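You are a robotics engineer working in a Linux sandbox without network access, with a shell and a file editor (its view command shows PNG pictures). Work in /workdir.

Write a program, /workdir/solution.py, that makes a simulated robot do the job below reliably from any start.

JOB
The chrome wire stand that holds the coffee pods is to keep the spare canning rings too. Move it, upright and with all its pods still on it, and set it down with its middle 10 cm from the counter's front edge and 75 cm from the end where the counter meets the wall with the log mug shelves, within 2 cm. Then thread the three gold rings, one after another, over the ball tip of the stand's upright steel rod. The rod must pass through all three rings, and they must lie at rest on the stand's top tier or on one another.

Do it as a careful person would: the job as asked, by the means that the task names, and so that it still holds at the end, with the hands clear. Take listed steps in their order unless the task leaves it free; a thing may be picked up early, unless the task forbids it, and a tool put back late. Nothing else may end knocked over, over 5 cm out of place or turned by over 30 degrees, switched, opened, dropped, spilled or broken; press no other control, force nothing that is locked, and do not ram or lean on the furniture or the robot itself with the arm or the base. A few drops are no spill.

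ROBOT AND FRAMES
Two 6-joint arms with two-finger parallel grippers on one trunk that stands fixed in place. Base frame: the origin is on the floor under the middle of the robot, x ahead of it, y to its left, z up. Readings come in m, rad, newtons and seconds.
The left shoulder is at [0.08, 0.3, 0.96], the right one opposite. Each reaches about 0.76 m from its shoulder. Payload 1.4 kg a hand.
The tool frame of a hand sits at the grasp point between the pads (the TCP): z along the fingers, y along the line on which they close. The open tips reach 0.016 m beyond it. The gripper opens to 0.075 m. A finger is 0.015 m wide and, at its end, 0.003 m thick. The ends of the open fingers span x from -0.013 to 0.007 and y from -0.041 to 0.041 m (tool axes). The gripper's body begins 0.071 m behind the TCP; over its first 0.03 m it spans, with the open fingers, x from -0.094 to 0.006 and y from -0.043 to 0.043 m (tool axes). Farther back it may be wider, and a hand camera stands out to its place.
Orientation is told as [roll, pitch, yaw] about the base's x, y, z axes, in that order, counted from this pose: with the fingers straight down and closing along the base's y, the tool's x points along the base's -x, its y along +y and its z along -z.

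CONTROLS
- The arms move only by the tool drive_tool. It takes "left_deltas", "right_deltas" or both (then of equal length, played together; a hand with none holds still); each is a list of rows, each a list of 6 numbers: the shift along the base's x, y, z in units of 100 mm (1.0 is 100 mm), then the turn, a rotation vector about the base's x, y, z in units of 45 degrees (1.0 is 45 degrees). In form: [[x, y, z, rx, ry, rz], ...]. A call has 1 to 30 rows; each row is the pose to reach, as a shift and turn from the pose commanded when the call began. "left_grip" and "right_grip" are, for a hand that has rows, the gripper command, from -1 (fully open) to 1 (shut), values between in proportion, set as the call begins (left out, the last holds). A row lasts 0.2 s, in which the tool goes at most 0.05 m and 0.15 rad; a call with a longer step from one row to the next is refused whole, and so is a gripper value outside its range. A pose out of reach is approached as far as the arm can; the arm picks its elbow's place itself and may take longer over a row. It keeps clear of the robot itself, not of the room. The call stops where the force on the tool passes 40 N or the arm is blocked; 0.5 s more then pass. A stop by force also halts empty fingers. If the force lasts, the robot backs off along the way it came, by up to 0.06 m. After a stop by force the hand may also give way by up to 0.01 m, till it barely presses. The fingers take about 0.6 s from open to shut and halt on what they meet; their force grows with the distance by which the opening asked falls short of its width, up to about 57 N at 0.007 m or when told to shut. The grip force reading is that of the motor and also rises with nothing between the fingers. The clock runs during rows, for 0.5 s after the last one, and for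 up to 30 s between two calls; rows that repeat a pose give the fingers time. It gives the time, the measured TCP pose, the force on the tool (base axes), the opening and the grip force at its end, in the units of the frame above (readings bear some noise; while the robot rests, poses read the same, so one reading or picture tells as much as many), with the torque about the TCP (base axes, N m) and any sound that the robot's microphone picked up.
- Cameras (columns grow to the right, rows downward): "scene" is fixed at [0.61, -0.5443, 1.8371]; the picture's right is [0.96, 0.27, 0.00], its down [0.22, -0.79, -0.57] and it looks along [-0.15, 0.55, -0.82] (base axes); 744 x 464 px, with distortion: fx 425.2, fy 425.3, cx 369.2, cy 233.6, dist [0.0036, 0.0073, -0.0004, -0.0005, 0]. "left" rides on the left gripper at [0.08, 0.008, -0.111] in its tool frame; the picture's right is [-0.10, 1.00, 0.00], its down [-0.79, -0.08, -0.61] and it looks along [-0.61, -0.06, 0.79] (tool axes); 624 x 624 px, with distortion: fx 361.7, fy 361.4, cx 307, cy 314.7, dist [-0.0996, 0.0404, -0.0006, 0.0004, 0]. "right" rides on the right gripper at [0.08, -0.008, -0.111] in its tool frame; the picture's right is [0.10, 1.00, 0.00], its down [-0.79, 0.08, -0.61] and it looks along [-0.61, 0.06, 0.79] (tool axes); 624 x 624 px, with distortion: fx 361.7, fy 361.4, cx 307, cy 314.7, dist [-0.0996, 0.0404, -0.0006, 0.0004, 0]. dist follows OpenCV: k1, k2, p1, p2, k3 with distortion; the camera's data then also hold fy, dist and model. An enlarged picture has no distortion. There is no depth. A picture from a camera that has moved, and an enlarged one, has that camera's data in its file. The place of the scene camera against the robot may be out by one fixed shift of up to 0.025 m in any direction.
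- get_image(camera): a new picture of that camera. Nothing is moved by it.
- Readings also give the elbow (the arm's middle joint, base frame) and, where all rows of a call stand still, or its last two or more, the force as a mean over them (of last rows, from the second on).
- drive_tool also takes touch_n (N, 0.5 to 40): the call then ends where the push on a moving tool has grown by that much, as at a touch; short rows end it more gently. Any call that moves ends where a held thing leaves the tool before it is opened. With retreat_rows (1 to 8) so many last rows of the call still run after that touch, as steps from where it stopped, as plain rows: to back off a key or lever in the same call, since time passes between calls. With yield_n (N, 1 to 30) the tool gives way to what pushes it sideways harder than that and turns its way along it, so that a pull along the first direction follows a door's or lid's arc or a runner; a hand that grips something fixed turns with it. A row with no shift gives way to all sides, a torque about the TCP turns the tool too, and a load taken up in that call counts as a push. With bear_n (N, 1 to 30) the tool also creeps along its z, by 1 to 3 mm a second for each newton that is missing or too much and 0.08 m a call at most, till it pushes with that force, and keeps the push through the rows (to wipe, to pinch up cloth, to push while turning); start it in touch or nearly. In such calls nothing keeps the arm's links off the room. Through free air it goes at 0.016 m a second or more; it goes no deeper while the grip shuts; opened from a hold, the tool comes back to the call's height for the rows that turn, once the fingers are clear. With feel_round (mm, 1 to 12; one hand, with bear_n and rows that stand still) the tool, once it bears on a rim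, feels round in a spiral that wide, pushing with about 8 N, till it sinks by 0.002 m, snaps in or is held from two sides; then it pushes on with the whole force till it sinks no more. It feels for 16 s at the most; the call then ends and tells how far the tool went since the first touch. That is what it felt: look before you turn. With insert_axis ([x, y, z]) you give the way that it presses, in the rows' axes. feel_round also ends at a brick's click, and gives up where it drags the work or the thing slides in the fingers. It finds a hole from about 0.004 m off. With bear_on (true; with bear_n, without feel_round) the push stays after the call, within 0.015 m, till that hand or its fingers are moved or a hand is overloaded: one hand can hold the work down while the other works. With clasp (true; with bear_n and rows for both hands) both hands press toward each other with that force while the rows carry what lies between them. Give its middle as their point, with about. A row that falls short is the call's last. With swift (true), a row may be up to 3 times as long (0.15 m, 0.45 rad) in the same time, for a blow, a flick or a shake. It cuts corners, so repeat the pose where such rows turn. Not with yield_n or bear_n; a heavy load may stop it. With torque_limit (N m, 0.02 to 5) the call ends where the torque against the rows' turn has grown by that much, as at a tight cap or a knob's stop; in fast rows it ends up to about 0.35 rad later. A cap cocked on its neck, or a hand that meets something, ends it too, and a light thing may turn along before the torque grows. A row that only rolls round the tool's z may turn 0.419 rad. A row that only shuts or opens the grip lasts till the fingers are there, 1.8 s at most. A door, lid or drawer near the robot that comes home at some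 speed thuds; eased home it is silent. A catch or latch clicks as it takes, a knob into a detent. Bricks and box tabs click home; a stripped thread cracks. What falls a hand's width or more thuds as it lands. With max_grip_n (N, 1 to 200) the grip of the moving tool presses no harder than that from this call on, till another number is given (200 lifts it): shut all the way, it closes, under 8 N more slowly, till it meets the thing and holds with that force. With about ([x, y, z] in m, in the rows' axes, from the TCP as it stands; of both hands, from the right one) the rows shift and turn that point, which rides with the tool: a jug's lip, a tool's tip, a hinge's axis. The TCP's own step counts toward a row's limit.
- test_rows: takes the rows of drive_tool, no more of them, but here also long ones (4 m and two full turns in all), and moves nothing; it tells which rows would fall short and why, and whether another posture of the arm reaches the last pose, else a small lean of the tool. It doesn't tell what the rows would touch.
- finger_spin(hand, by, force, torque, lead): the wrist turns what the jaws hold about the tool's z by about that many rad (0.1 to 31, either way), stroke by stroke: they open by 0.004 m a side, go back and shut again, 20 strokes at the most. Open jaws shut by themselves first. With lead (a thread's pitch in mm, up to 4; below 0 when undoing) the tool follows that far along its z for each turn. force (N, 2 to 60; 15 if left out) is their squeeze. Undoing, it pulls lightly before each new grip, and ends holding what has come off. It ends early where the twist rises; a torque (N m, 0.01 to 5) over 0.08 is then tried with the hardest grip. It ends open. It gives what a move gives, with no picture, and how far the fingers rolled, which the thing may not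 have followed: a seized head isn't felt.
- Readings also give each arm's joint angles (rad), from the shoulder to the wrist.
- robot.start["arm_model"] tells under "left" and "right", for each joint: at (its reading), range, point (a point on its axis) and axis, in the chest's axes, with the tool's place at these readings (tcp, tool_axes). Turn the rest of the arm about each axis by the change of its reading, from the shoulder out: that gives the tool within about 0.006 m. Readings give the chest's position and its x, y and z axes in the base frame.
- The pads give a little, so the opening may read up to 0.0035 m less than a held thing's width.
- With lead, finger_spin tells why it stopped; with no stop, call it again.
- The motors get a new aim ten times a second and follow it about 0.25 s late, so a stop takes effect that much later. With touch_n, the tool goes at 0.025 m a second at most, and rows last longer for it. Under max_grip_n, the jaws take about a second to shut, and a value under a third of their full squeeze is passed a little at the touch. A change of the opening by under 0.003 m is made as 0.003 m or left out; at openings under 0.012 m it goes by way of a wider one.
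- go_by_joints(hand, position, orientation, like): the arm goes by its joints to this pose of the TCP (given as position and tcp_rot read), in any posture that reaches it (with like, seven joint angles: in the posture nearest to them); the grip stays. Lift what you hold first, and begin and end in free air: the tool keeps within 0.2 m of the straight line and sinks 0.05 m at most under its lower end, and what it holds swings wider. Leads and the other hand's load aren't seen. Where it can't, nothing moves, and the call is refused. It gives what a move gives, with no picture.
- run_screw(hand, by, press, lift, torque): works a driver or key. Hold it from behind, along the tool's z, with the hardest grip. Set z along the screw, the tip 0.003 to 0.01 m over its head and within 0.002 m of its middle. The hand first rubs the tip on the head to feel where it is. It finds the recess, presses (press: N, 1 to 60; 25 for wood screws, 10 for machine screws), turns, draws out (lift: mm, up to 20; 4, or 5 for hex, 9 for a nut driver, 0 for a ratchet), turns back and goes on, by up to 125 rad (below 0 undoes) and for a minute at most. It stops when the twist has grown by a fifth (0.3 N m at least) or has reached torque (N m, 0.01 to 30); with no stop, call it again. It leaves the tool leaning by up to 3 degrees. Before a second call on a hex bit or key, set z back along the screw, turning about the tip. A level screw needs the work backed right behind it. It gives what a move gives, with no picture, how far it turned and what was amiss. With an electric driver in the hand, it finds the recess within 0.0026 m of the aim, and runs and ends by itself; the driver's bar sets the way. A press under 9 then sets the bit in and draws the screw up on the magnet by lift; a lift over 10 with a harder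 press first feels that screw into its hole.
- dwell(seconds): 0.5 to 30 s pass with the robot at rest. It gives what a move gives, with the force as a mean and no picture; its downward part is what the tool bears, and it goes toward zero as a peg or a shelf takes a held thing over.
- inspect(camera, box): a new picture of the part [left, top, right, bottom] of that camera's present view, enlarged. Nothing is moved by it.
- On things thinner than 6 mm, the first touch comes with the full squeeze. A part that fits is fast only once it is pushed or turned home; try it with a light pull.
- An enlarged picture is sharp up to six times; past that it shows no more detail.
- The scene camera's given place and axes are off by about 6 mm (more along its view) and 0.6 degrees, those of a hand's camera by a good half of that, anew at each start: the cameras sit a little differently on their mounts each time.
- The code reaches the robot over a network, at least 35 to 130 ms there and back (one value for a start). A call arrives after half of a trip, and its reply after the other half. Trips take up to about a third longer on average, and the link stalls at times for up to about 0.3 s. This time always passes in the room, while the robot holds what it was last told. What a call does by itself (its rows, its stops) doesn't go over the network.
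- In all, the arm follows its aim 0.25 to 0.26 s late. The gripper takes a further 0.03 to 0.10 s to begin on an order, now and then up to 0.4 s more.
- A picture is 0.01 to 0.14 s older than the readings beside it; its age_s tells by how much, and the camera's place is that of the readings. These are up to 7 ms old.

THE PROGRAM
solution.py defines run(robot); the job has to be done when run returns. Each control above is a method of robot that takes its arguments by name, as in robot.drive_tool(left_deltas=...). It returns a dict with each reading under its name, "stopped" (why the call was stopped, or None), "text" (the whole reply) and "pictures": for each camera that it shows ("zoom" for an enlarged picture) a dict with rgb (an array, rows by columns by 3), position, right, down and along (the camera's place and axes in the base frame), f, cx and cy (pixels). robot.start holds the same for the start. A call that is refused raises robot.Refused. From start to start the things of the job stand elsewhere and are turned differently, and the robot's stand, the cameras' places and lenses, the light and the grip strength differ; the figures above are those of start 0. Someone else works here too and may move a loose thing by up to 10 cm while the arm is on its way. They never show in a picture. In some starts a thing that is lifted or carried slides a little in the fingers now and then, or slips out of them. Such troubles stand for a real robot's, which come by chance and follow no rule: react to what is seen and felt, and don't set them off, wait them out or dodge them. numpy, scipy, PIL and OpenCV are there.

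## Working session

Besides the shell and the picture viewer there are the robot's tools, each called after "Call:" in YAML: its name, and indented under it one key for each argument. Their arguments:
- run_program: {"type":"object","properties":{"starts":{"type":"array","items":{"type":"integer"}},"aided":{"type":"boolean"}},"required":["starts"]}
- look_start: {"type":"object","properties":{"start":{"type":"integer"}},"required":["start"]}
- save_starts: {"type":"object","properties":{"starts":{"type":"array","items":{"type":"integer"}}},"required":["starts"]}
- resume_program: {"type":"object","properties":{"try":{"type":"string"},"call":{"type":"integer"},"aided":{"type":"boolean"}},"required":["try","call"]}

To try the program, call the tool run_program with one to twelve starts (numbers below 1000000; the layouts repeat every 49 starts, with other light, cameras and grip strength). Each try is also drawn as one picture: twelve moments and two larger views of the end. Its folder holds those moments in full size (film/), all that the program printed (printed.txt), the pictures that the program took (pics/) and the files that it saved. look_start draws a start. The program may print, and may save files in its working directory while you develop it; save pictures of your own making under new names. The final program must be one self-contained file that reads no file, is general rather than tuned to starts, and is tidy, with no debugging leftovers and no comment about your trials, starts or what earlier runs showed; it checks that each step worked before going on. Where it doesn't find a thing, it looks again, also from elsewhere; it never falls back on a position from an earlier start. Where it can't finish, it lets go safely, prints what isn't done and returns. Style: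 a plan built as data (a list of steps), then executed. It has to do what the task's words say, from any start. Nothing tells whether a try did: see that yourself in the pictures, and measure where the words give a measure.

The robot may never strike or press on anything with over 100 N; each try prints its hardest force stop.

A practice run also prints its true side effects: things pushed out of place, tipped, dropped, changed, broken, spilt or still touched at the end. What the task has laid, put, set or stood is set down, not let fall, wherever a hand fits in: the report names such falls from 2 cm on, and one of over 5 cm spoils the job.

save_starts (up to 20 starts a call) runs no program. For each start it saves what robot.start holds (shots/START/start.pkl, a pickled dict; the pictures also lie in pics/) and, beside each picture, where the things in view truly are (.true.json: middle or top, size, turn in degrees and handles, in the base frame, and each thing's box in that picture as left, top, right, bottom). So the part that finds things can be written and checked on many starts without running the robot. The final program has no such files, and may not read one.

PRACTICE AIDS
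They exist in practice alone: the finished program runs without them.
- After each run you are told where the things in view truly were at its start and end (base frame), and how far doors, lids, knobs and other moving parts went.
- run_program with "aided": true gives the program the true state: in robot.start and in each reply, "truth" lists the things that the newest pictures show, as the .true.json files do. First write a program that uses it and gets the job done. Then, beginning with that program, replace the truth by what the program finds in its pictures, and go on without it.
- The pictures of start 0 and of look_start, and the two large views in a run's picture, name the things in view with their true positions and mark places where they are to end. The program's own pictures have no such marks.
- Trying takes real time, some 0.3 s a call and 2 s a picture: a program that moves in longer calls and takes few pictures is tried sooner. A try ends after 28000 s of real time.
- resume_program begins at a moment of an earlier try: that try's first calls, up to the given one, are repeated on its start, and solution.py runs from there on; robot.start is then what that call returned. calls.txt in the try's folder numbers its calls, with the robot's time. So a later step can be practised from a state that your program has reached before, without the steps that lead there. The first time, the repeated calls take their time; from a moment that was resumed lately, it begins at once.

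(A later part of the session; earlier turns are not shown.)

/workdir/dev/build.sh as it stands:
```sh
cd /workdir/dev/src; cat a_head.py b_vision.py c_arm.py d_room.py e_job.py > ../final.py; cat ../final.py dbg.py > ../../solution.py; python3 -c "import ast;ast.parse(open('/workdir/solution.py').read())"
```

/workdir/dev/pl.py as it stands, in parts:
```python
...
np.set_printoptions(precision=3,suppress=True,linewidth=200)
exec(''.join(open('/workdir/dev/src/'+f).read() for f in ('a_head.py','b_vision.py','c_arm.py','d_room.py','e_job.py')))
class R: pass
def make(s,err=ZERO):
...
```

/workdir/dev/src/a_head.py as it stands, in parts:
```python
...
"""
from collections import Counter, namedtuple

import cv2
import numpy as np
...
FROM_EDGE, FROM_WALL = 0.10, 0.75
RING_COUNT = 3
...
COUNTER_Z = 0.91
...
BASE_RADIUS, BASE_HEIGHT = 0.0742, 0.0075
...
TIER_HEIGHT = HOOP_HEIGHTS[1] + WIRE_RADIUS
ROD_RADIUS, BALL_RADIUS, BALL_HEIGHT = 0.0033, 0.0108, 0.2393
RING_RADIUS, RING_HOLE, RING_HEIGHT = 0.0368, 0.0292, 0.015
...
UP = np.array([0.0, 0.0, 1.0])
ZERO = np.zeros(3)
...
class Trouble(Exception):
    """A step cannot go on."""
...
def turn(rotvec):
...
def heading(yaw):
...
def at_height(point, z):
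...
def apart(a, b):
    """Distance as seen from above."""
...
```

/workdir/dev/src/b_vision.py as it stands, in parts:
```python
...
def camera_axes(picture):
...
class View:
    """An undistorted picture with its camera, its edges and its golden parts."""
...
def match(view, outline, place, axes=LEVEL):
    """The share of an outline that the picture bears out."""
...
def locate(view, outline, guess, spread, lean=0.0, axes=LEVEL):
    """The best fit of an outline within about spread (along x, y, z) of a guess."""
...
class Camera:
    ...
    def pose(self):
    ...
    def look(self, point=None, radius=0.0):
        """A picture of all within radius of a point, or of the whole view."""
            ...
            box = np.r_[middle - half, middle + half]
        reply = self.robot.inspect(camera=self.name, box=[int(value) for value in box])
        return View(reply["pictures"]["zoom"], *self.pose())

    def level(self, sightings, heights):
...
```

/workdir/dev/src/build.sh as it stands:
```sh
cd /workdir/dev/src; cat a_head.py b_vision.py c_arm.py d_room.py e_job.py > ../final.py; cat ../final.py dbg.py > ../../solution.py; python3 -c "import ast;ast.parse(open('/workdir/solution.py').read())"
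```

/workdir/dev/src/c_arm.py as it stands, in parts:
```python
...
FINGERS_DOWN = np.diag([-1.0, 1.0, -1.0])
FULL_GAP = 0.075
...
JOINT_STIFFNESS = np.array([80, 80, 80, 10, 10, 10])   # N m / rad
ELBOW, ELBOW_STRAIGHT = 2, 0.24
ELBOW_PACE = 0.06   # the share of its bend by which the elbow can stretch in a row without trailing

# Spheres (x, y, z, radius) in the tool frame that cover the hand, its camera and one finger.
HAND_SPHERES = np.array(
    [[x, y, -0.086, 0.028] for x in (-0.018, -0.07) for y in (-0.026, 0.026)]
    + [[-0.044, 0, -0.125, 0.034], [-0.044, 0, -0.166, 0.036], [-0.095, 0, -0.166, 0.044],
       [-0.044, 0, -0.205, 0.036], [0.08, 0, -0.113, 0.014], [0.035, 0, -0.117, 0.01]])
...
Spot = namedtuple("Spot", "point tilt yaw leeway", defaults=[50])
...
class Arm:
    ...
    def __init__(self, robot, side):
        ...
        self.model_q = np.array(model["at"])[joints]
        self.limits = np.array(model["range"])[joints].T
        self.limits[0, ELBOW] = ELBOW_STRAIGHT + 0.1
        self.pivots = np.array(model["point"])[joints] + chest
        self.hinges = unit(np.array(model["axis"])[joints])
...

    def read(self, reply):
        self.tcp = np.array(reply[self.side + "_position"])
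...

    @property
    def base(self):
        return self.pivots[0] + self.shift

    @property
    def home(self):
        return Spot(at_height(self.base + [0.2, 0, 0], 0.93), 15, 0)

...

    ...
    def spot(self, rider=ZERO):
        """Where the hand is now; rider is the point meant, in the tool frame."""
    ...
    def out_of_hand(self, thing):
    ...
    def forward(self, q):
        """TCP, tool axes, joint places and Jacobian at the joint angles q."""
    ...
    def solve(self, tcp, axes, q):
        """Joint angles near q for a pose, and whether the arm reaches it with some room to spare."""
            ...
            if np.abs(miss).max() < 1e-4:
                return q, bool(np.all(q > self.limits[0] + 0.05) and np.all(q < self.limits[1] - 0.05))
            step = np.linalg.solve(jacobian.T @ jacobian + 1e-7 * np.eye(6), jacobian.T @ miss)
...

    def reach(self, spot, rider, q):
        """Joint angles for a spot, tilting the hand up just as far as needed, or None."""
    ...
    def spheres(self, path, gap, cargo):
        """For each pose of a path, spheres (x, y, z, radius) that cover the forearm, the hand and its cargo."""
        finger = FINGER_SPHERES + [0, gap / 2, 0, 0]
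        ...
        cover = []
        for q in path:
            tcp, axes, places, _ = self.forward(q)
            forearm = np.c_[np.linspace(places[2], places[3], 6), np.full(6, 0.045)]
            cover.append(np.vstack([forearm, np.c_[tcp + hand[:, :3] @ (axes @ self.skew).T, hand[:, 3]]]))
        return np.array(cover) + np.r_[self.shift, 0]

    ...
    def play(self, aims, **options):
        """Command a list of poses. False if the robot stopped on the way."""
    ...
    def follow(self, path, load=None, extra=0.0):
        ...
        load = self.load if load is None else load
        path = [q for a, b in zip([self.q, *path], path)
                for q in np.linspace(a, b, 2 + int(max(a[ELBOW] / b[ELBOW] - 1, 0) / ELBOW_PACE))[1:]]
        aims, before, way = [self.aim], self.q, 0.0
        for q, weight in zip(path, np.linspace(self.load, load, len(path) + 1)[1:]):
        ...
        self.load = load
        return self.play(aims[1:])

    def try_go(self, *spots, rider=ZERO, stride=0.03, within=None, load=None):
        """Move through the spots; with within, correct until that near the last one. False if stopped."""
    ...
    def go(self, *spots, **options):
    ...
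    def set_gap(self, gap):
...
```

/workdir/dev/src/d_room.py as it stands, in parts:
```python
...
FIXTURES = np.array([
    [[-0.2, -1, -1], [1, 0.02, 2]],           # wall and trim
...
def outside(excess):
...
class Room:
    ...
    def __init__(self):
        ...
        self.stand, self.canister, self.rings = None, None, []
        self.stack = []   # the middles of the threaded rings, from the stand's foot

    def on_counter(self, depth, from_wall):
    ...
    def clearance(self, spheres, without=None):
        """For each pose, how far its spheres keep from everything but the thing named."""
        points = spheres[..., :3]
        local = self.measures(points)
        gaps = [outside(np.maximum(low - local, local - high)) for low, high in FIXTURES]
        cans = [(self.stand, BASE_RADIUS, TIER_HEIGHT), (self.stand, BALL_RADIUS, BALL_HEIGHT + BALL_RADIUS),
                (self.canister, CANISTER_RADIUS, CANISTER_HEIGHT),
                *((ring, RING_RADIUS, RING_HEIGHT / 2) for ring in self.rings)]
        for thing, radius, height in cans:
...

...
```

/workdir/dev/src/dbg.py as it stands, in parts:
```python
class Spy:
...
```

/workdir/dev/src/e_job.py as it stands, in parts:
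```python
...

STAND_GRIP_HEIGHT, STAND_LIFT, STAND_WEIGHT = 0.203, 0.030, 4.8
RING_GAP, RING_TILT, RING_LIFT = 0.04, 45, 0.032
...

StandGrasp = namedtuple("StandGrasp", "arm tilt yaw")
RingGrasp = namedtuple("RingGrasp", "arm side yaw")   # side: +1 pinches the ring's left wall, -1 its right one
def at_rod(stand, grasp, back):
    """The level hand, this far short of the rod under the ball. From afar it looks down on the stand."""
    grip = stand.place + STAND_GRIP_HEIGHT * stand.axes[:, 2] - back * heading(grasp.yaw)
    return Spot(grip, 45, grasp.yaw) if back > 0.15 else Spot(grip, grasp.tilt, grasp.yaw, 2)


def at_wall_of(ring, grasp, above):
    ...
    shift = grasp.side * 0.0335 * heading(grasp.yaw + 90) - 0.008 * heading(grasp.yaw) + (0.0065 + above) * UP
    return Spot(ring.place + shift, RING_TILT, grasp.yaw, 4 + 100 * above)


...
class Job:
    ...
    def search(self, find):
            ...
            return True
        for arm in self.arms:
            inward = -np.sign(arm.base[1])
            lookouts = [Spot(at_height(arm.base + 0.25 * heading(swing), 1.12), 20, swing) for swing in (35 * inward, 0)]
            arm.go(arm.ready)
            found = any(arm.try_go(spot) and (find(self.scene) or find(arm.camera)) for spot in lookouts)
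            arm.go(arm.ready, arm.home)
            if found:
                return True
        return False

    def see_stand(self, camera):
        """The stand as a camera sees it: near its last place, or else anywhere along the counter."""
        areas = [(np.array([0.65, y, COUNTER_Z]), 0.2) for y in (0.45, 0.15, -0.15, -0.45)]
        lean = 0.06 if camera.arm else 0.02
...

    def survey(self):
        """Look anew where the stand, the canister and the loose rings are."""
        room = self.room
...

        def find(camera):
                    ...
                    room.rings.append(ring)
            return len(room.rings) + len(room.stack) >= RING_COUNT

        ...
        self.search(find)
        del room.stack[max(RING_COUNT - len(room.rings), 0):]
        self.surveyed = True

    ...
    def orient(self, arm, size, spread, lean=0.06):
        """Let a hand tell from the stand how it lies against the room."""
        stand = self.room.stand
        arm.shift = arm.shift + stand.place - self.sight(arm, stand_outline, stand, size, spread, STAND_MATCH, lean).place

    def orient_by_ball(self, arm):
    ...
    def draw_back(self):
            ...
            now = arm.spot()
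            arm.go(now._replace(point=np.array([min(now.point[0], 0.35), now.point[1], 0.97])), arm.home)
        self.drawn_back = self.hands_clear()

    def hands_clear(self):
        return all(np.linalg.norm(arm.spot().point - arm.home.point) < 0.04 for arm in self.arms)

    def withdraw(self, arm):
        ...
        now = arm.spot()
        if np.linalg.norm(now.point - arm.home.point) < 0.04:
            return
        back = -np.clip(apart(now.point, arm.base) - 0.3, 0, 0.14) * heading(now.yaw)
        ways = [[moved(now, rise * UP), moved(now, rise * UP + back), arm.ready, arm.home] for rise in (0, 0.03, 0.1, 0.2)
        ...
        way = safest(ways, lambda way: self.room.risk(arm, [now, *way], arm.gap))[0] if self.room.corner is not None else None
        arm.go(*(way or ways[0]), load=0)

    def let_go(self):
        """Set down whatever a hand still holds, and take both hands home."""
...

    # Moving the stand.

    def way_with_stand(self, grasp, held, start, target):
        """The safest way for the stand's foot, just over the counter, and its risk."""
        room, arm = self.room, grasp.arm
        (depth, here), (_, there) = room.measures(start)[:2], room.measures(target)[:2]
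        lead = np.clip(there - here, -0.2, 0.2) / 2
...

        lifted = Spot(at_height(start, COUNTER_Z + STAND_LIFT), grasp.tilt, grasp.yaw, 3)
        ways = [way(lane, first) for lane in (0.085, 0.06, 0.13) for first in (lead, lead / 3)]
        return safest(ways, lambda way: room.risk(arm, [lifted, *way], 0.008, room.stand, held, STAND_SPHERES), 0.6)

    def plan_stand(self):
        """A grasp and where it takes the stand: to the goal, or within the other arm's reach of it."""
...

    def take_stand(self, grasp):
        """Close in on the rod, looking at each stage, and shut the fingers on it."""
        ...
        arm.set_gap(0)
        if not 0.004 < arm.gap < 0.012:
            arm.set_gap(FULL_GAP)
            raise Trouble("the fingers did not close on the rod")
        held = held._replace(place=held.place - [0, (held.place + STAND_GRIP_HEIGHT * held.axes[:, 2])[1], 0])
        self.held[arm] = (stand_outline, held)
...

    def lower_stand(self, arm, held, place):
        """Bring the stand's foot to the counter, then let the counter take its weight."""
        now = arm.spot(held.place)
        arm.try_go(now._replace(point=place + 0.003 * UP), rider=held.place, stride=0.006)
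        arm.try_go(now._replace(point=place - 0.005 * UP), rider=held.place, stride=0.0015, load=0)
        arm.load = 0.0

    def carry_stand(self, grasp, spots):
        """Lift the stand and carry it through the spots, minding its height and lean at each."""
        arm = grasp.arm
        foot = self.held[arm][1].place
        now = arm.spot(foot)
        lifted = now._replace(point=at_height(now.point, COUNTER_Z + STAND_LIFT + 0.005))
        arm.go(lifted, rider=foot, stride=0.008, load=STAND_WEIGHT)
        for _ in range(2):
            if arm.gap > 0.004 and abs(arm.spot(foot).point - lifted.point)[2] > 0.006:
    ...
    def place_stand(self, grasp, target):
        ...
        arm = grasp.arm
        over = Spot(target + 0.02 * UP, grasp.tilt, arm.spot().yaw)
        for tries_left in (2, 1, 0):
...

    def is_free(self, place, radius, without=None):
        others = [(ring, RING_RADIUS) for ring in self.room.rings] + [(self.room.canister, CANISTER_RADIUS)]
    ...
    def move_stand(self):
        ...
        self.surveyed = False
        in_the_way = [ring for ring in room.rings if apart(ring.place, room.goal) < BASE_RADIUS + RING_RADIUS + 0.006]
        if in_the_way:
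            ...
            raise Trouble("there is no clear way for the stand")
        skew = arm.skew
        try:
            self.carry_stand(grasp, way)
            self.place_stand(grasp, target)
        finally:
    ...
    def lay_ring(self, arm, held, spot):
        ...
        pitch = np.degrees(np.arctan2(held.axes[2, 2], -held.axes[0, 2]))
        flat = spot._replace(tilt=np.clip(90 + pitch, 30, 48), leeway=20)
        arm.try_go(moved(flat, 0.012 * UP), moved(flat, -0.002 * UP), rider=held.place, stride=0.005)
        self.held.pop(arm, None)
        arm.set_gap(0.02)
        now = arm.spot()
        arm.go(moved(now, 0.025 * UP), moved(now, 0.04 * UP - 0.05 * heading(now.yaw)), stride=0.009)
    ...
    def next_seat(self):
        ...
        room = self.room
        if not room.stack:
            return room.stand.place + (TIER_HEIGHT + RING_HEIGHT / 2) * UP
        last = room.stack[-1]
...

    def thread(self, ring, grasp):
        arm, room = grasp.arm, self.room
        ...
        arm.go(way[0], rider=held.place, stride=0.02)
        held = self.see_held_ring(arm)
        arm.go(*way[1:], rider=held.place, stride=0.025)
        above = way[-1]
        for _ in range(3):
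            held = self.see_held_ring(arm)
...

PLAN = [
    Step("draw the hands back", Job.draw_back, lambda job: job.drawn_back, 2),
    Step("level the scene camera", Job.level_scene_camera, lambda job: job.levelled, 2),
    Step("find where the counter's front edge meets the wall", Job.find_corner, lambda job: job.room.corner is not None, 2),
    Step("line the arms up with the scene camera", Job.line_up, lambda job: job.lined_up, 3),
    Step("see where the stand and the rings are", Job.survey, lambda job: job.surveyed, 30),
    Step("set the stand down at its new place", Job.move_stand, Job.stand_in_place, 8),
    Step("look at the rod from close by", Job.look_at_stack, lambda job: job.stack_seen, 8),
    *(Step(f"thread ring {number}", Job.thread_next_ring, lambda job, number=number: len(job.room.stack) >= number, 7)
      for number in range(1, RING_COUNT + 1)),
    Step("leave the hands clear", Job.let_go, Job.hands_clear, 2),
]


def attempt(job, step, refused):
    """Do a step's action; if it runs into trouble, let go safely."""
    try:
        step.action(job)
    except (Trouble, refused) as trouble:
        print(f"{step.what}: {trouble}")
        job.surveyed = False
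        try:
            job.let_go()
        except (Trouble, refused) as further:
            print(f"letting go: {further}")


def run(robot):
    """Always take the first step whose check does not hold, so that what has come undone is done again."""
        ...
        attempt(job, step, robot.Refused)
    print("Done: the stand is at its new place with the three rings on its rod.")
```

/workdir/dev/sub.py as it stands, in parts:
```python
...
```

View /workdir/dev/m.png

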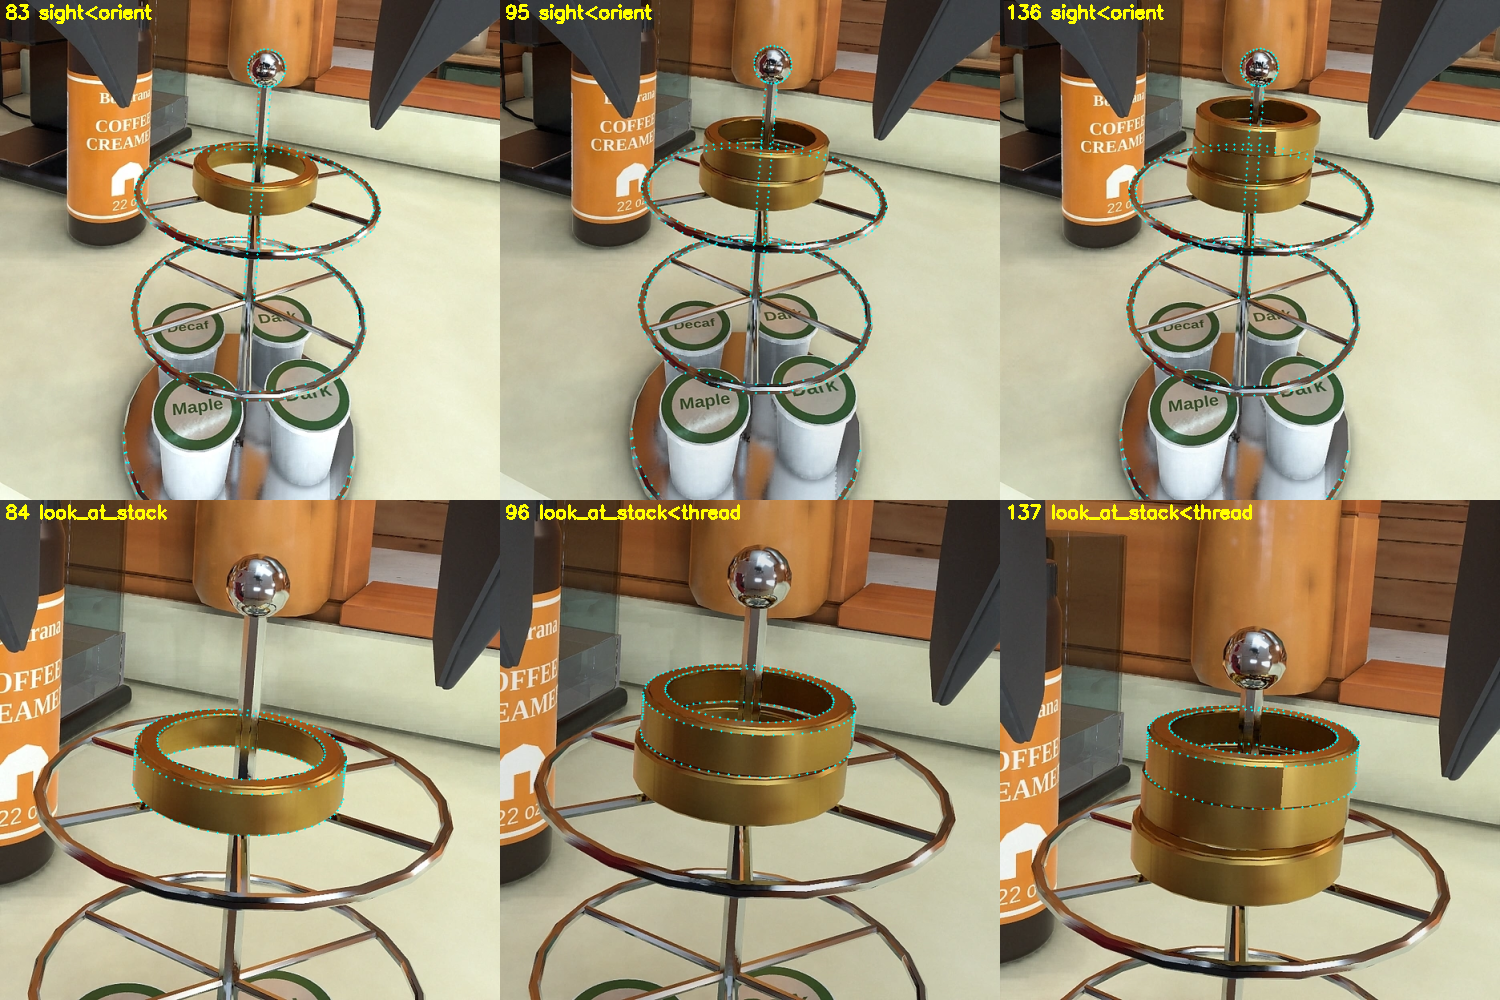

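```bash
cd /workdir/dev; cp -r src src_v13; cat > e1.py <<'E'
from sub import sub
sub('b_vision.py',
("""        reply = self.robot.inspect(camera=self.name, box=[int(value) for value in box])
        return View(reply["pictures"]["zoom"], *self.pose())
""","""        picture = self.robot.inspect(camera=self.name, box=[int(value) for value in box])["pictures"]["zoom"]
        if self.arm:
            axes = camera_axes(picture) @ self.axes.T
            self.arm.update(picture["position"] - axes @ self.eye, axes)
        return View(picture, *self.pose())
"""))
sub('c_arm.py',
("""ELBOW, ELBOW_STRAIGHT = 2, 0.24
ELBOW_PACE = 0.06   # the share of its bend by which the elbow can stretch in a row without trailing
""","""ELBOW, ELBOW_STRAIGHT = 2, 0.24

# A nearly straight or fast elbow leaves the hand far from where it is read. So the elbow keeps
# at least this bend (rad), and the bend changes by no more than this share in a row.
LEAST_BEND, BEND_PACE = 0.31, 0.15
"""),
("        self.limits = np.array(model[\"range\"])[joints].T\n        self.limits[0, ELBOW] = ELBOW_STRAIGHT + 0.1\n",
 "        self.limits = (np.array(model[\"range\"])[joints] + [0.05, -0.05]).T\n        self.limits[0, ELBOW] = ELBOW_STRAIGHT + LEAST_BEND\n"),
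("np.all(q > self.limits[0] + 0.05) and np.all(q < self.limits[1] - 0.05))","np.all(q > self.limits[0]) and np.all(q < self.limits[1]))"),
(("    def read(self, reply):","    @property\n    def base"),
'''    def update(self, tcp, axes):
        self.tcp, self.axes = tcp, axes
        self.q, _ = self.solve(tcp, axes, self.q)

    def read(self, reply):
        self.gap = reply[self.side + "_finger_gap"]
        turned = Rotation.from_euler("xyz", reply[self.side + "_tcp_rot"]).as_matrix()
        self.update(np.array(reply[self.side + "_position"]), turned @ FINGERS_DOWN)

    def anchor(self):
        """Command the present pose outright, so that the rows count from a pose that is known."""
        self.aim = (self.tcp, self.axes)
        turned = Rotation.from_matrix(self.axes @ FINGERS_DOWN.T).as_euler("xyz")
        self.read(self.robot.go_by_joints(hand=self.side, position=self.tcp.tolist(), orientation=turned.tolist()))

'''),
("""        path = [q for a, b in zip([self.q, *path], path)
                for q in np.linspace(a, b, 2 + int(max(a[ELBOW] / b[ELBOW] - 1, 0) / ELBOW_PACE))[1:]]
""","""        path = np.array([self.q, *path])
        paces = np.abs(np.diff(np.log(path[:, ELBOW] - ELBOW_STRAIGHT))) / BEND_PACE
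        path = [q for a, b, pace in zip(path, path[1:], paces) for q in np.linspace(a, b, 2 + int(pace))[1:]]
"""),
("        return self.play(aims[1:])","        return self.play(aims[1:] + aims[-1:])"),
)
sub('d_room.py',
("        self.stack = []   # the middles of the threaded rings, from the stand's foot\n",
 "        self.threaded, self.top_ring = 0, ZERO   # how many rings are on the rod, and the top one's place on the stand\n"))
sub('e_job.py',
("""STAND_GRIP_HEIGHT, STAND_LIFT, STAND_WEIGHT = 0.203, 0.030, 4.8""","""ROD_GRIP_HEIGHT, STAND_LIFT, STAND_WEIGHT = 0.203, 0.030, 4.8"""),
("""StandGrasp = namedtuple("StandGrasp", "arm tilt yaw")""","""StandGrasp = namedtuple("StandGrasp", "arm tilt yaw height", defaults=[ROD_GRIP_HEIGHT])"""),
("this far short of the rod under the ball. From","this far short of its grip on the rod. From"),
("grip = stand.place + STAND_GRIP_HEIGHT * stand.axes","grip = stand.place + grasp.height * stand.axes"),
("            return len(room.rings) + len(room.stack) >= RING_COUNT","            return len(room.rings) + room.threaded >= RING_COUNT"),
("        del room.stack[max(RING_COUNT - len(room.rings), 0):]\n","        self.stack_seen &= len(room.rings) + room.threaded == RING_COUNT\n"),
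("""        stand = self.room.stand
        arm.shift = arm.shift + stand.place - self.sight(arm, stand_outline, stand, size, spread, STAND_MATCH, lean).place
""","""        seen = self.sight(arm, stand_outline, self.room.stand, size, spread, STAND_MATCH, lean)
        arm.shift = arm.shift + self.room.stand.place - seen.place
"""),
("""    def survey(self):
""","""    def stand_has_moved(self):
        \"\"\"Whether the scene camera shows the stand away from its last place; the new place is noted.\"\"\"
        last = self.room.stand.place
        view = self.scene.look(last + 0.125 * UP, 0.23)
        if match(view, stand_outline, last) > STAND_MATCH:
            return False
        seen = locate(view, stand_outline, last, np.array([0.12, 0.12, 0.01]), 0.02)
        if seen.score < STAND_MATCH or apart(seen.place, last) < 0.015:
            return False
        self.room.stand = rested(seen, view.eye, COUNTER_Z, 0.125)
        return True

    def survey(self):
"""),
("""0.97])), arm.home)
        self.drawn_back""","""0.97])), arm.home)
            arm.anchor()
        self.drawn_back"""),
("""        return all(np.linalg.norm(arm.spot().point - arm.home.point) < 0.04 for arm in self.arms)
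""","""        return not self.held and all(arm.is_home for arm in self.arms)
"""),
("""        if np.linalg.norm(now.point - arm.home.point) < 0.04:
            return
""","""        if arm.is_home:
            return
"""),
("""        arm.go(*(way or ways[0]), load=0)
""","""        arm.go(*(way or ways[0]), load=0)
        arm.anchor()
"""),
(("        for arm in self.arms:\n            outline, held = self.held.pop","    # Moving the stand."),
'''        for arm in self.arms:
            outline, held = self.held.get(arm, (None, None))
            if outline is stand_outline and arm.gap > 0.002:
                self.lower_stand(arm, held, at_height(arm.spot(held.place).point, COUNTER_Z))
                self.release_stand(arm)
            elif self.lined_up and not arm.is_home:
                self.stand_has_moved()
                if outline is ring_outline and arm.gap > 0.002:
                    self.put_ring_aside(arm, held)
            self.held.pop(arm, None)
            self.withdraw(arm)

'''),
(("    def plan_stand(self):","    def take_stand"),
'''    def stand_targets(self):
        """The goal, and then free places on the way from which the other hand can take the stand on."""
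        room = self.room
        stages = [room.on_counter(depth, FROM_WALL - short)
                  for depth in (0.09, 0.13, 0.065) for short in (0.05, 0.035, 0.08, 0.12, 0.16, 0.2, 0.25, 0.3, 0.02)]
        return [room.goal, *(place for place in stages
                             if self.is_free(place, BASE_RADIUS) and apart(place, room.stand.place) > 0.03)]

    def plan_stand(self):
        """The safest grasp that takes the stand to the best target that can be reached, or None."""
        room, stand = self.room, self.room.stand
        arms = sorted(self.arms, key=lambda arm: apart(arm.base, stand.place))
        height = ROD_GRIP_HEIGHT if room.threaded < 2 else BALL_HEIGHT
        grasps = [StandGrasp(arm, tilt, arm.bearing(stand.place) + swing, height)
                  for arm in arms for tilt in (85, 90) for swing in (10, 20, 0, 30, -10)]

        @cache
        def pick_risk(grasp):
            way = [grasp.arm.ready, *(at_rod(stand, grasp, back) for back in (0.2, 0.12, 0))]
            return room.risk(grasp.arm, way, FULL_GAP, stand)

        def risk(grasp, target):
            if pick_risk(grasp) == np.inf:
                return np.inf
            held = in_hand_at(at_rod(stand, grasp, 0), stand)
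            return pick_risk(grasp) + self.way_with_stand(grasp, held, target)[1]

        plans = (safest(grasps, lambda grasp: risk(grasp, target), 0.7)[0] for target in self.stand_targets())
        return next((grasp for grasp in plans if grasp), None)

'''),
('''    def way_with_stand(self, grasp, held, start, target):
        """The safest way for the stand's foot, just over the counter, and its risk."""
        room, arm = self.room, grasp.arm
''','''    def way_with_stand(self, grasp, held, target):
        """The safest way for the stand's foot, just over the counter, and its risk."""
        room, arm, start = self.room, grasp.arm, self.room.stand.place
'''),
("""        lifted = Spot(at_height(start, COUNTER_Z + STAND_LIFT), grasp.tilt, grasp.yaw, 3)
        ways = [way(lane, first) for lane in (0.085, 0.06, 0.13) for first in (lead, lead / 3)]
""","""        lifted = Spot(at_height(start, COUNTER_Z + STAND_LIFT), grasp.tilt, grasp.yaw, 3)
        ways = [way(lane, first) for lane in (0.085, 0.06, 0.13) for first in (lead, lead / 3)]
        if arm.reach(ways[0][-1]._replace(leeway=1), held.place, arm.q) is None:
            return None, np.inf
"""),
("        if not 0.004 < arm.gap < 0.012:\n","        if not 0.004 < arm.gap < (0.012 if grasp.height < BALL_HEIGHT else 0.026):\n"),
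("(held.place + STAND_GRIP_HEIGHT * held.axes[:, 2])[1]","(held.place + grasp.height * held.axes[:, 2])[1]"),
(("    def lower_stand(self","    def carry_stand"),
'''    def lower_stand(self, arm, held, place):
        """Bring the stand's foot to the counter, then let the counter take its weight."""
        now = arm.spot(held.place)
        arm.try_go(now._replace(point=place + 0.003 * UP), rider=held.place, stride=0.006)
        arm.try_go(now._replace(point=place - 0.005 * UP), rider=held.place, stride=0.0015, load=0)

    def release_stand(self, arm):
        foot = arm.spot(self.held[arm][1].place).point
        if foot[2] > COUNTER_Z + 0.012:
            raise Trouble("the stand does not come down on the counter")
        arm.set_gap(FULL_GAP)
        del self.held[arm]
        self.room.stand = upright(at_height(foot, COUNTER_Z))

'''),
(("        over = Spot(target + 0.02 * UP","    def is_free"),
'''        over = Spot(target + 0.8 * STAND_LIFT * UP, grasp.tilt, arm.spot().yaw, 10)
        for tries_left in (2, 1, 0):
            for _ in range(3):
                held = self.see_held_stand(arm)
                if np.linalg.norm((arm.out_of_hand(held).place - over.point) * [1, 1, 0.3]) < 0.005:
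                    break
                arm.go(over, rider=held.place, stride=0.008)
            load = arm.load
            self.lower_stand(arm, held, target)
            landed = arm.out_of_hand(self.see_held_stand(arm))
            if not tries_left or apart(landed.place, target) < 0.007 and landed.place[2] < COUNTER_Z + 0.008:
                break
            arm.go(over, rider=self.held[arm][1].place, stride=0.006, load=load)
        self.release_stand(arm)

'''),
(("        in_the_way = [ring for ring","        skew = arm.skew"),
'''        nearest = min(room.rings, key=lambda ring: apart(ring.place, room.goal), default=None)
        in_the_way = nearest and apart(nearest.place, room.goal) < BASE_RADIUS + RING_RADIUS + 0.006
        grasp = None if in_the_way else self.plan_stand()
        if grasp is None and nearest:
            return self.shift_ring(nearest)
        if grasp is None:
            raise Trouble("there is no clear way for the stand")
        arm = grasp.arm
        held = self.take_stand(grasp)
        ways = (self.way_with_stand(grasp, held, target)[0] for target in self.stand_targets())
        way = next((way for way in ways if way), None)
        if way is None:
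            raise Trouble("there is no clear way for the stand")
'''),
("self.place_stand(grasp, target)","self.place_stand(grasp, at_height(way[-1].point, COUNTER_Z))"),
("""        self.held.pop(arm, None)
        arm.set_gap(0.02)
""","""        if arm.spot(held.place).point[2] > spot.point[2] + 0.016:
            raise Trouble("the ring does not come down")
        del self.held[arm]
        arm.set_gap(0.02)
"""),
(("        if not room.stack:\n","    def thread(self"),
'''        share = min(1.0, 0.008 / (apart(room.top_ring, ZERO) + 1e-9))
        return room.stand.place + at_height(share * room.top_ring, TIER_HEIGHT + (room.threaded + 0.5) * RING_HEIGHT)

    def look_at_stack(self):
        """Let the right hand see the stand, and count the rings round its rod by the height of the top one."""
        arm, room = self.right, self.room
        bearing = arm.bearing(room.stand.place)
        lookout = Spot(room.stand.place - 0.14 * heading(bearing) + 0.25 * UP, 42, bearing)
        arm.set_gap(FULL_GAP)
        arm.go(*([arm.ready] if arm.is_home else []), lookout)
        self.orient(arm, 0.12, 0.025)
        seats = [room.stand.place + (TIER_HEIGHT + (below + 0.5) * RING_HEIGHT) * UP for below in range(RING_COUNT)]
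        view = arm.camera.look(seats[1], 0.085)
        fits = [locate(view, ring_outline, seat, np.array([0.025, 0.025, 0.008]), 0.15) for seat in seats]
        top = max(fits, key=lambda seen: seen.score)
        room.threaded, room.top_ring = 0, ZERO
        if top.score > RING_MATCH and apart(top.place, room.stand.place) < RING_HOLE:
            room.top_ring = top.place - room.stand.place
            room.threaded = 1 + int(np.argmin([abs(seat - top.place)[2] for seat in seats]))
        self.stack_seen = True
        self.withdraw(arm)

'''),
("""        held = self.see_held_ring(arm)
        arm.go(*way[1:], rider""","""        held = self.see_held_ring(arm)
        if self.stand_has_moved():
            raise Trouble("the stand has been moved")
        arm.go(*way[1:], rider"""),
(("PLAN = [","ZZZZ") if False else ("PLAN = [","    print(\"Done:"),
'''PLAN = [
    Step("draw the hands back", Job.draw_back, lambda job: job.drawn_back, 2),
    Step("have the hands empty and clear", Job.let_go, Job.hands_clear, 25),
    Step("level the scene camera", Job.level_scene_camera, lambda job: job.levelled, 2),
    Step("find where the counter's front edge meets the wall", Job.find_corner, lambda job: job.room.corner is not None, 2),
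    Step("line the arms up with the scene camera", Job.line_up, lambda job: job.lined_up, 3),
    Step("see where the stand and the rings are", Job.survey, lambda job: job.surveyed, 30),
    Step("set the stand down at its new place", Job.move_stand, Job.stand_in_place, 8),
    Step("look at the rod from close by", Job.look_at_stack, lambda job: job.stack_seen, 12),
    *(Step(f"thread ring {number}", Job.thread_next_ring, lambda job, number=number: job.room.threaded >= number, 7)
      for number in range(1, RING_COUNT + 1)),
]


def run(robot):
    """Always take the first step whose check does not hold, so that what has come undone is done again."""
    job, tries = Job(robot), Counter()
    while step := next((step for step in PLAN if not step.check(job)), None):
        tries[step] += 1
        if tries[step] > step.tries:
            print("Not done:", "; ".join(later.what for later in PLAN[PLAN.index(step):]))
            return
        try:
            step.action(job)
        except (Trouble, robot.Refused) as trouble:
            print(f"{step.what}: {trouble}")
            job.surveyed = False
'''),
)
sub('c_arm.py',
("""    @property
    def ready(self):""","""    @property
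    def is_home(self):
        return np.linalg.norm(self.spot().point - self.home.point) < 0.04

    @property
    def ready(self):"""))
sub('a_head.py',("from collections import Counter, namedtuple\n","from collections import Counter, namedtuple\nfrom functools import cache\n"))
E
python3 e1.py && sh build.sh && cat > t18.py <<'E'
from pl import *
rng=np.random.default_rng(0)
for s in range(36):
    err=rng.uniform(-1,1,3)*[.008,.008,0]
    job,off=make(s,err); room=job.room; t=time.time(); out=[]
    for a in job.arms: a.skew=FINGERS_DOWN.T@turn([0,np.radians(3),0])@FINGERS_DOWN; a.shift=np.array([-.005,0,-.012])
    for k in range(3):
        g=job.plan_stand()
        if g is None: out.append('NONE'); break
        held=in_hand_at(at_rod(room.stand,g,0),room.stand)
        way,r=next(w for w in (job.way_with_stand(g,held,tg) for tg in job.stand_targets()) if w[0])
        tg=at_height(way[-1].point,.91); out.append(f"{g.arm.side[0]}{g.tilt} r{r:.1f} {((tg-room.goal)[:2]*1000).round().astype(int)}"); room.stand=upright(tg)
        if apart(tg,room.goal)<.005: break
    t1=time.time()-t
    for k in range(3):
        rings=sorted(room.rings,key=lambda r:apart(r.place,room.stand.place)); ok=None
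        for r in rings:
            g,risk=job.plan_threading(r)
            if risk<1.2: ok=r; out.append(f'| {r.place[1]:.2f} s{g.side} r{risk:.1f}'); break
        if ok is None: ok=rings[0]; out.append(f'| {ok.place[1]:.2f} SHIFT')
        room.rings=[r for r in room.rings if r is not ok]
    print(s,off[:2],*out,f'{t1:.0f}s {time.time()-t:.0f}s',flush=True)
E
python3 t18.py
```

```text
0 [0. 0.] l90 r0.2 [0 0] | -0.07 s1 r0.0 | -0.35 s-1 r0.0 | 0.15 s1 r0.0 0s 1s
1 [0.   0.05] l85 r0.2 [0 0] | -0.30 s-1 r0.0 | 0.04 s1 r0.0 | 0.21 s1 r0.0 0s 1s
2 [0. 0.] l85 r0.2 [0 0] | 0.02 s1 r0.0 | -0.45 s-1 r0.0 | 0.14 s1 r0.0 0s 1s
3 [0.05 0.05] l90 r0.3 [0 0] | -0.30 s-1 r0.1 | 0.03 SHIFT | 0.26 SHIFT 0s 12s
4 [0. 0.] l90 r0.2 [0 0] | -0.06 s1 r0.0 | -0.39 s-1 r0.0 | 0.12 s1 r0.0 0s 1s
5 [0. 0.] l85 r0.2 [0 0] | -0.05 s1 r0.0 | -0.42 s-1 r0.0 | 0.08 s1 r0.0 0s 0s
6 [0.05 0.05] l85 r0.2 [0 0] | -0.35 s-1 r0.1 | 0.08 s1 r0.1 | 0.20 SHIFT 0s 3s
7 [0.   0.05] l85 r0.2 [0 0] | -0.01 s1 r0.0 | -0.30 s-1 r0.0 | 0.13 s1 r0.0 0s 1s
8 [0. 0.] l90 r0.2 [0 0] | -0.05 s1 r0.0 | -0.36 s-1 r0.0 | 0.11 s1 r0.0 0s 1s
9 [0.05 0.  ] l90 r0.2 [-3 50] r85 r0.0 [0 0] | -0.36 s-1 r0.1 | -0.02 s1 r0.1 | 0.12 s1 r0.1 3s 3s
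10 [0. 0.] l90 r1.3 [0 0] | -0.05 s1 r0.0 | -0.35 s-1 r0.0 | 0.16 s1 r0.0 3s 3s
11 [0. 0.] l90 r0.2 [0 0] | -0.03 s1 r0.0 | -0.42 s-1 r0.0 | 0.12 s1 r0.0 0s 1s
12 [0. 0.] l85 r0.4 [0 0] | 0.02 s1 r0.0 | -0.43 s-1 r0.0 | 0.13 s1 r0.0 0s 1s
13 [0. 0.] l85 r0.2 [0 0] | -0.07 s1 r0.0 | -0.34 s-1 r0.0 | 0.11 s1 r0.0 0s 0s
14 [0. 0.] l90 r0.2 [0 0] | -0.36 s-1 r0.0 | 0.07 s1 r0.0 | 0.19 s1 r0.0 0s 1s
15 [0. 0.] l90 r0.4 [0 0] | -0.04 s1 r0.0 | -0.44 s-1 r0.0 | 0.08 s1 r0.0 0s 1s
16 [0.05 0.05] l85 r0.6 [0 0] | -0.32 s-1 r0.1 | 0.06 s1 r0.1 | 0.26 SHIFT 0s 6s
17 [0.   0.05] l85 r0.2 [0 0] | 0.01 s1 r0.0 | -0.39 s-1 r0.0 | 0.17 SHIFT 0s 2s
18 [0.   0.05] l85 r0.2 [0 0] | -0.01 s1 r0.0 | -0.33 s-1 r0.0 | 0.11 s1 r0.0 0s 1s
19 [0.  0.1] l85 r0.2 [0 0] | -0.28 s-1 r0.0 | 0.11 s1 r0.0 | 0.22 SHIFT 0s 2s
20 [0.   0.05] l85 r0.3 [0 0] | -0.32 s-1 r0.0 | 0.03 s1 r0.0 | 0.25 SHIFT 0s 3s
21 [0.   0.05] l85 r0.2 [0 0] | 0.03 s1 r0.0 | -0.38 s-1 r0.0 | 0.16 s1 r0.0 0s 1s
22 [0.05 0.05] l85 r0.2 [0 0] | 0.02 s1 r0.1 | 0.13 s1 r0.1 | -0.41 s-1 r0.1 0s 1s
23 [0. 0.] l85 r0.2 [0 0] | -0.07 s1 r0.0 | -0.48 s-1 r0.0 | 0.09 s1 r0.0 0s 0s
24 [0. 0.] l85 r0.2 [0 0] | -0.03 s1 r0.0 | -0.34 s-1 r0.0 | 0.08 s1 r0.0 0s 0s
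25 [0. 0.] l85 r0.2 [0 0] | -0.03 s1 r0.1 | -0.43 s-1 r0.0 | 0.08 s1 r0.0 0s 0s
26 [0.  0.1] l85 r0.2 [0 0] | -0.29 s-1 r0.0 | 0.09 s1 r0.0 | 0.21 SHIFT 0s 3s
27 [0.05 0.  ] l85 r0.6 [-3 50] r85 r0.0 [0 0] | -0.33 s-1 r0.1 | -0.01 s1 r0.1 | 0.19 SHIFT 2s 5s
28 [0. 0.] l85 r0.2 [0 0] | -0.35 s-1 r0.0 | -0.02 s1 r0.0 | 0.14 s1 r0.0 0s 1s
29 [0. 0.] l90 r0.2 [0 0] | -0.04 s1 r0.0 | -0.41 s-1 r0.0 | 0.10 s1 r0.0 0s 1s
30 [0. 0.] l85 r0.2 [0 0] | -0.37 s-1 r0.0 | 0.01 s1 r0.0 | 0.19 SHIFT 0s 3s
31 [0. 0.] l85 r0.2 [0 0] | -0.33 s-1 r0.0 | -0.04 s1 r0.0 | 0.08 s1 r0.0 0s 1s
32 [0. 0.] l85 r0.2 [0 0] | -0.06 s1 r0.0 | -0.35 s-1 r0.0 | 0.12 s1 r0.0 0s 0s
33 [0.05 0.  ] l90 r0.2 [-3 50] r85 r0.0 [0 0] | -0.02 s1 r0.1 | -0.40 s-1 r0.1 | 0.10 s1 r0.1 4s 5s
34 [0. 0.] l85 r0.2 [0 0] | -0.02 s1 r0.0 | -0.48 s-1 r0.0 | 0.12 SHIFT 0s 4s
35 [0.05 0.  ] l85 r0.2 [-3 50] r85 r0.0 [0 0] | -0.02 s1 r0.1 | -0.45 s-1 r0.1 | 0.09 SHIFT 4s 7s
```

```bash
cd /workdir/dev; cat > e2.py <<'E'
from sub import sub
sub('c_arm.py',
("""        for q in path:
            tcp, axes, places, _ = self.forward(q)
            forearm = np.c_[np.linspace(places[2], places[3], 6), np.full(6, 0.045)]
            cover.append(np.vstack([forearm, np.c_[tcp + hand[:, :3] @ (axes @ self.skew).T, hand[:, 3]]]))
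""","""        for q in path:
            tcp, axes, places, _ = self.forward(q)
            forearm = np.c_[np.linspace(places[2], places[3], 6), np.full(6, 0.045)]
            cover.append(np.vstack([np.c_[tcp + hand[:, :3] @ (axes @ self.skew).T, hand[:, 3]], forearm]))
"""),
("spheres (x, y, z, radius) that cover the forearm, the hand and its cargo","spheres (x, y, z, radius) that cover the hand, its fingers, its cargo and the forearm"))
sub('d_room.py',
("""        gaps = [outside(np.maximum(low - local, local - high)) for low, high in FIXTURES]
""","""        gaps = [outside(np.maximum(low - local, local - high)) for low, high in FIXTURES]
        over_counter = outside(np.stack([-local[..., 0], local[..., 2]], -1))
        gaps.append(np.where(np.arange(spheres.shape[1]) < len(HAND_SPHERES), over_counter, np.inf))
"""),
('''from everything but the thing named."""''','''from everything but the thing named. Fingers may touch the counter."""'''))
sub('e_job.py',("RING_TILT, grasp.yaw, 4 + 100 * above)","RING_TILT, grasp.yaw, 8 + 100 * above)"),
("np.clip(90 + pitch, 30, 48)","np.clip(90 + pitch, 30, 50)"))
E
python3 e2.py && sh build.sh && python3 t18.py | awk '/SHIFT|r0.[3-9]|r1/' ; sed -n '/def place_stand/,/def is_free/p' src/e_job.py
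```

```text
3 [0.05 0.05] l90 r0.3 [0 0] | -0.30 s-1 r0.1 | 0.03 s1 r0.6 | 0.26 SHIFT 0s 6s
6 [0.05 0.05] l85 r0.2 [0 0] | -0.35 s-1 r0.1 | 0.08 s1 r0.1 | 0.20 SHIFT 0s 4s
10 [0. 0.] l90 r1.3 [0 0] | -0.05 s1 r0.0 | -0.35 s-1 r0.0 | 0.16 s1 r0.0 3s 4s
12 [0. 0.] l85 r0.4 [0 0] | 0.02 s1 r0.0 | -0.43 s-1 r0.0 | 0.13 s1 r0.0 0s 1s
15 [0. 0.] l90 r0.4 [0 0] | -0.04 s1 r0.0 | -0.44 s-1 r0.0 | 0.08 s1 r0.0 0s 1s
16 [0.05 0.05] l85 r0.6 [0 0] | -0.32 s-1 r0.1 | 0.06 s1 r0.1 | 0.26 SHIFT 0s 4s
17 [0.   0.05] l85 r0.2 [0 0] | 0.01 s1 r0.0 | -0.39 s-1 r0.0 | 0.17 SHIFT 0s 4s
19 [0.  0.1] l85 r0.2 [0 0] | -0.28 s-1 r0.0 | 0.11 s1 r0.0 | 0.22 SHIFT 0s 4s
20 [0.   0.05] l85 r0.3 [0 0] | -0.32 s-1 r0.0 | 0.03 s1 r0.0 | 0.25 SHIFT 0s 5s
26 [0.  0.1] l85 r0.2 [0 0] | -0.29 s-1 r0.0 | 0.09 s1 r0.0 | 0.21 SHIFT 0s 6s
27 [0.05 0.  ] l85 r0.6 [-3 50] r85 r0.0 [0 0] | -0.33 s-1 r0.1 | -0.01 s1 r0.1 | 0.19 SHIFT 5s 10s
30 [0. 0.] l85 r0.2 [0 0] | -0.37 s-1 r0.0 | 0.01 s1 r0.0 | 0.19 SHIFT 0s 5s
34 [0. 0.] l85 r0.2 [0 0] | -0.02 s1 r0.0 | -0.48 s-1 r0.0 | 0.12 s1 r0.3 0s 1s
    def place_stand(self, grasp, target):
        """Set the held stand down on the target, lifting it again if it lands askew."""
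        arm = grasp.arm
        over = Spot(target + 0.8 * STAND_LIFT * UP, grasp.tilt, arm.spot().yaw, 10)
        for tries_left in (2, 1, 0):
            for _ in range(3):
                held = self.see_held_stand(arm)
                if np.linalg.norm((arm.out_of_hand(held).place - over.point) * [1, 1, 0.3]) < 0.005:
                    break
                arm.go(over, rider=held.place, stride=0.008)
            load = arm.load
            self.lower_stand(arm, held, target)
            landed = arm.out_of_hand(self.see_held_stand(arm))
            if not tries_left or apart(landed.place, target) < 0.007 and landed.place[2] < COUNTER_Z + 0.008:
                break
            arm.go(over, rider=self.held[arm][1].place, stride=0.006, load=load)
        self.release_stand(arm)

    def is_free(self, place, radius, without=None):
```

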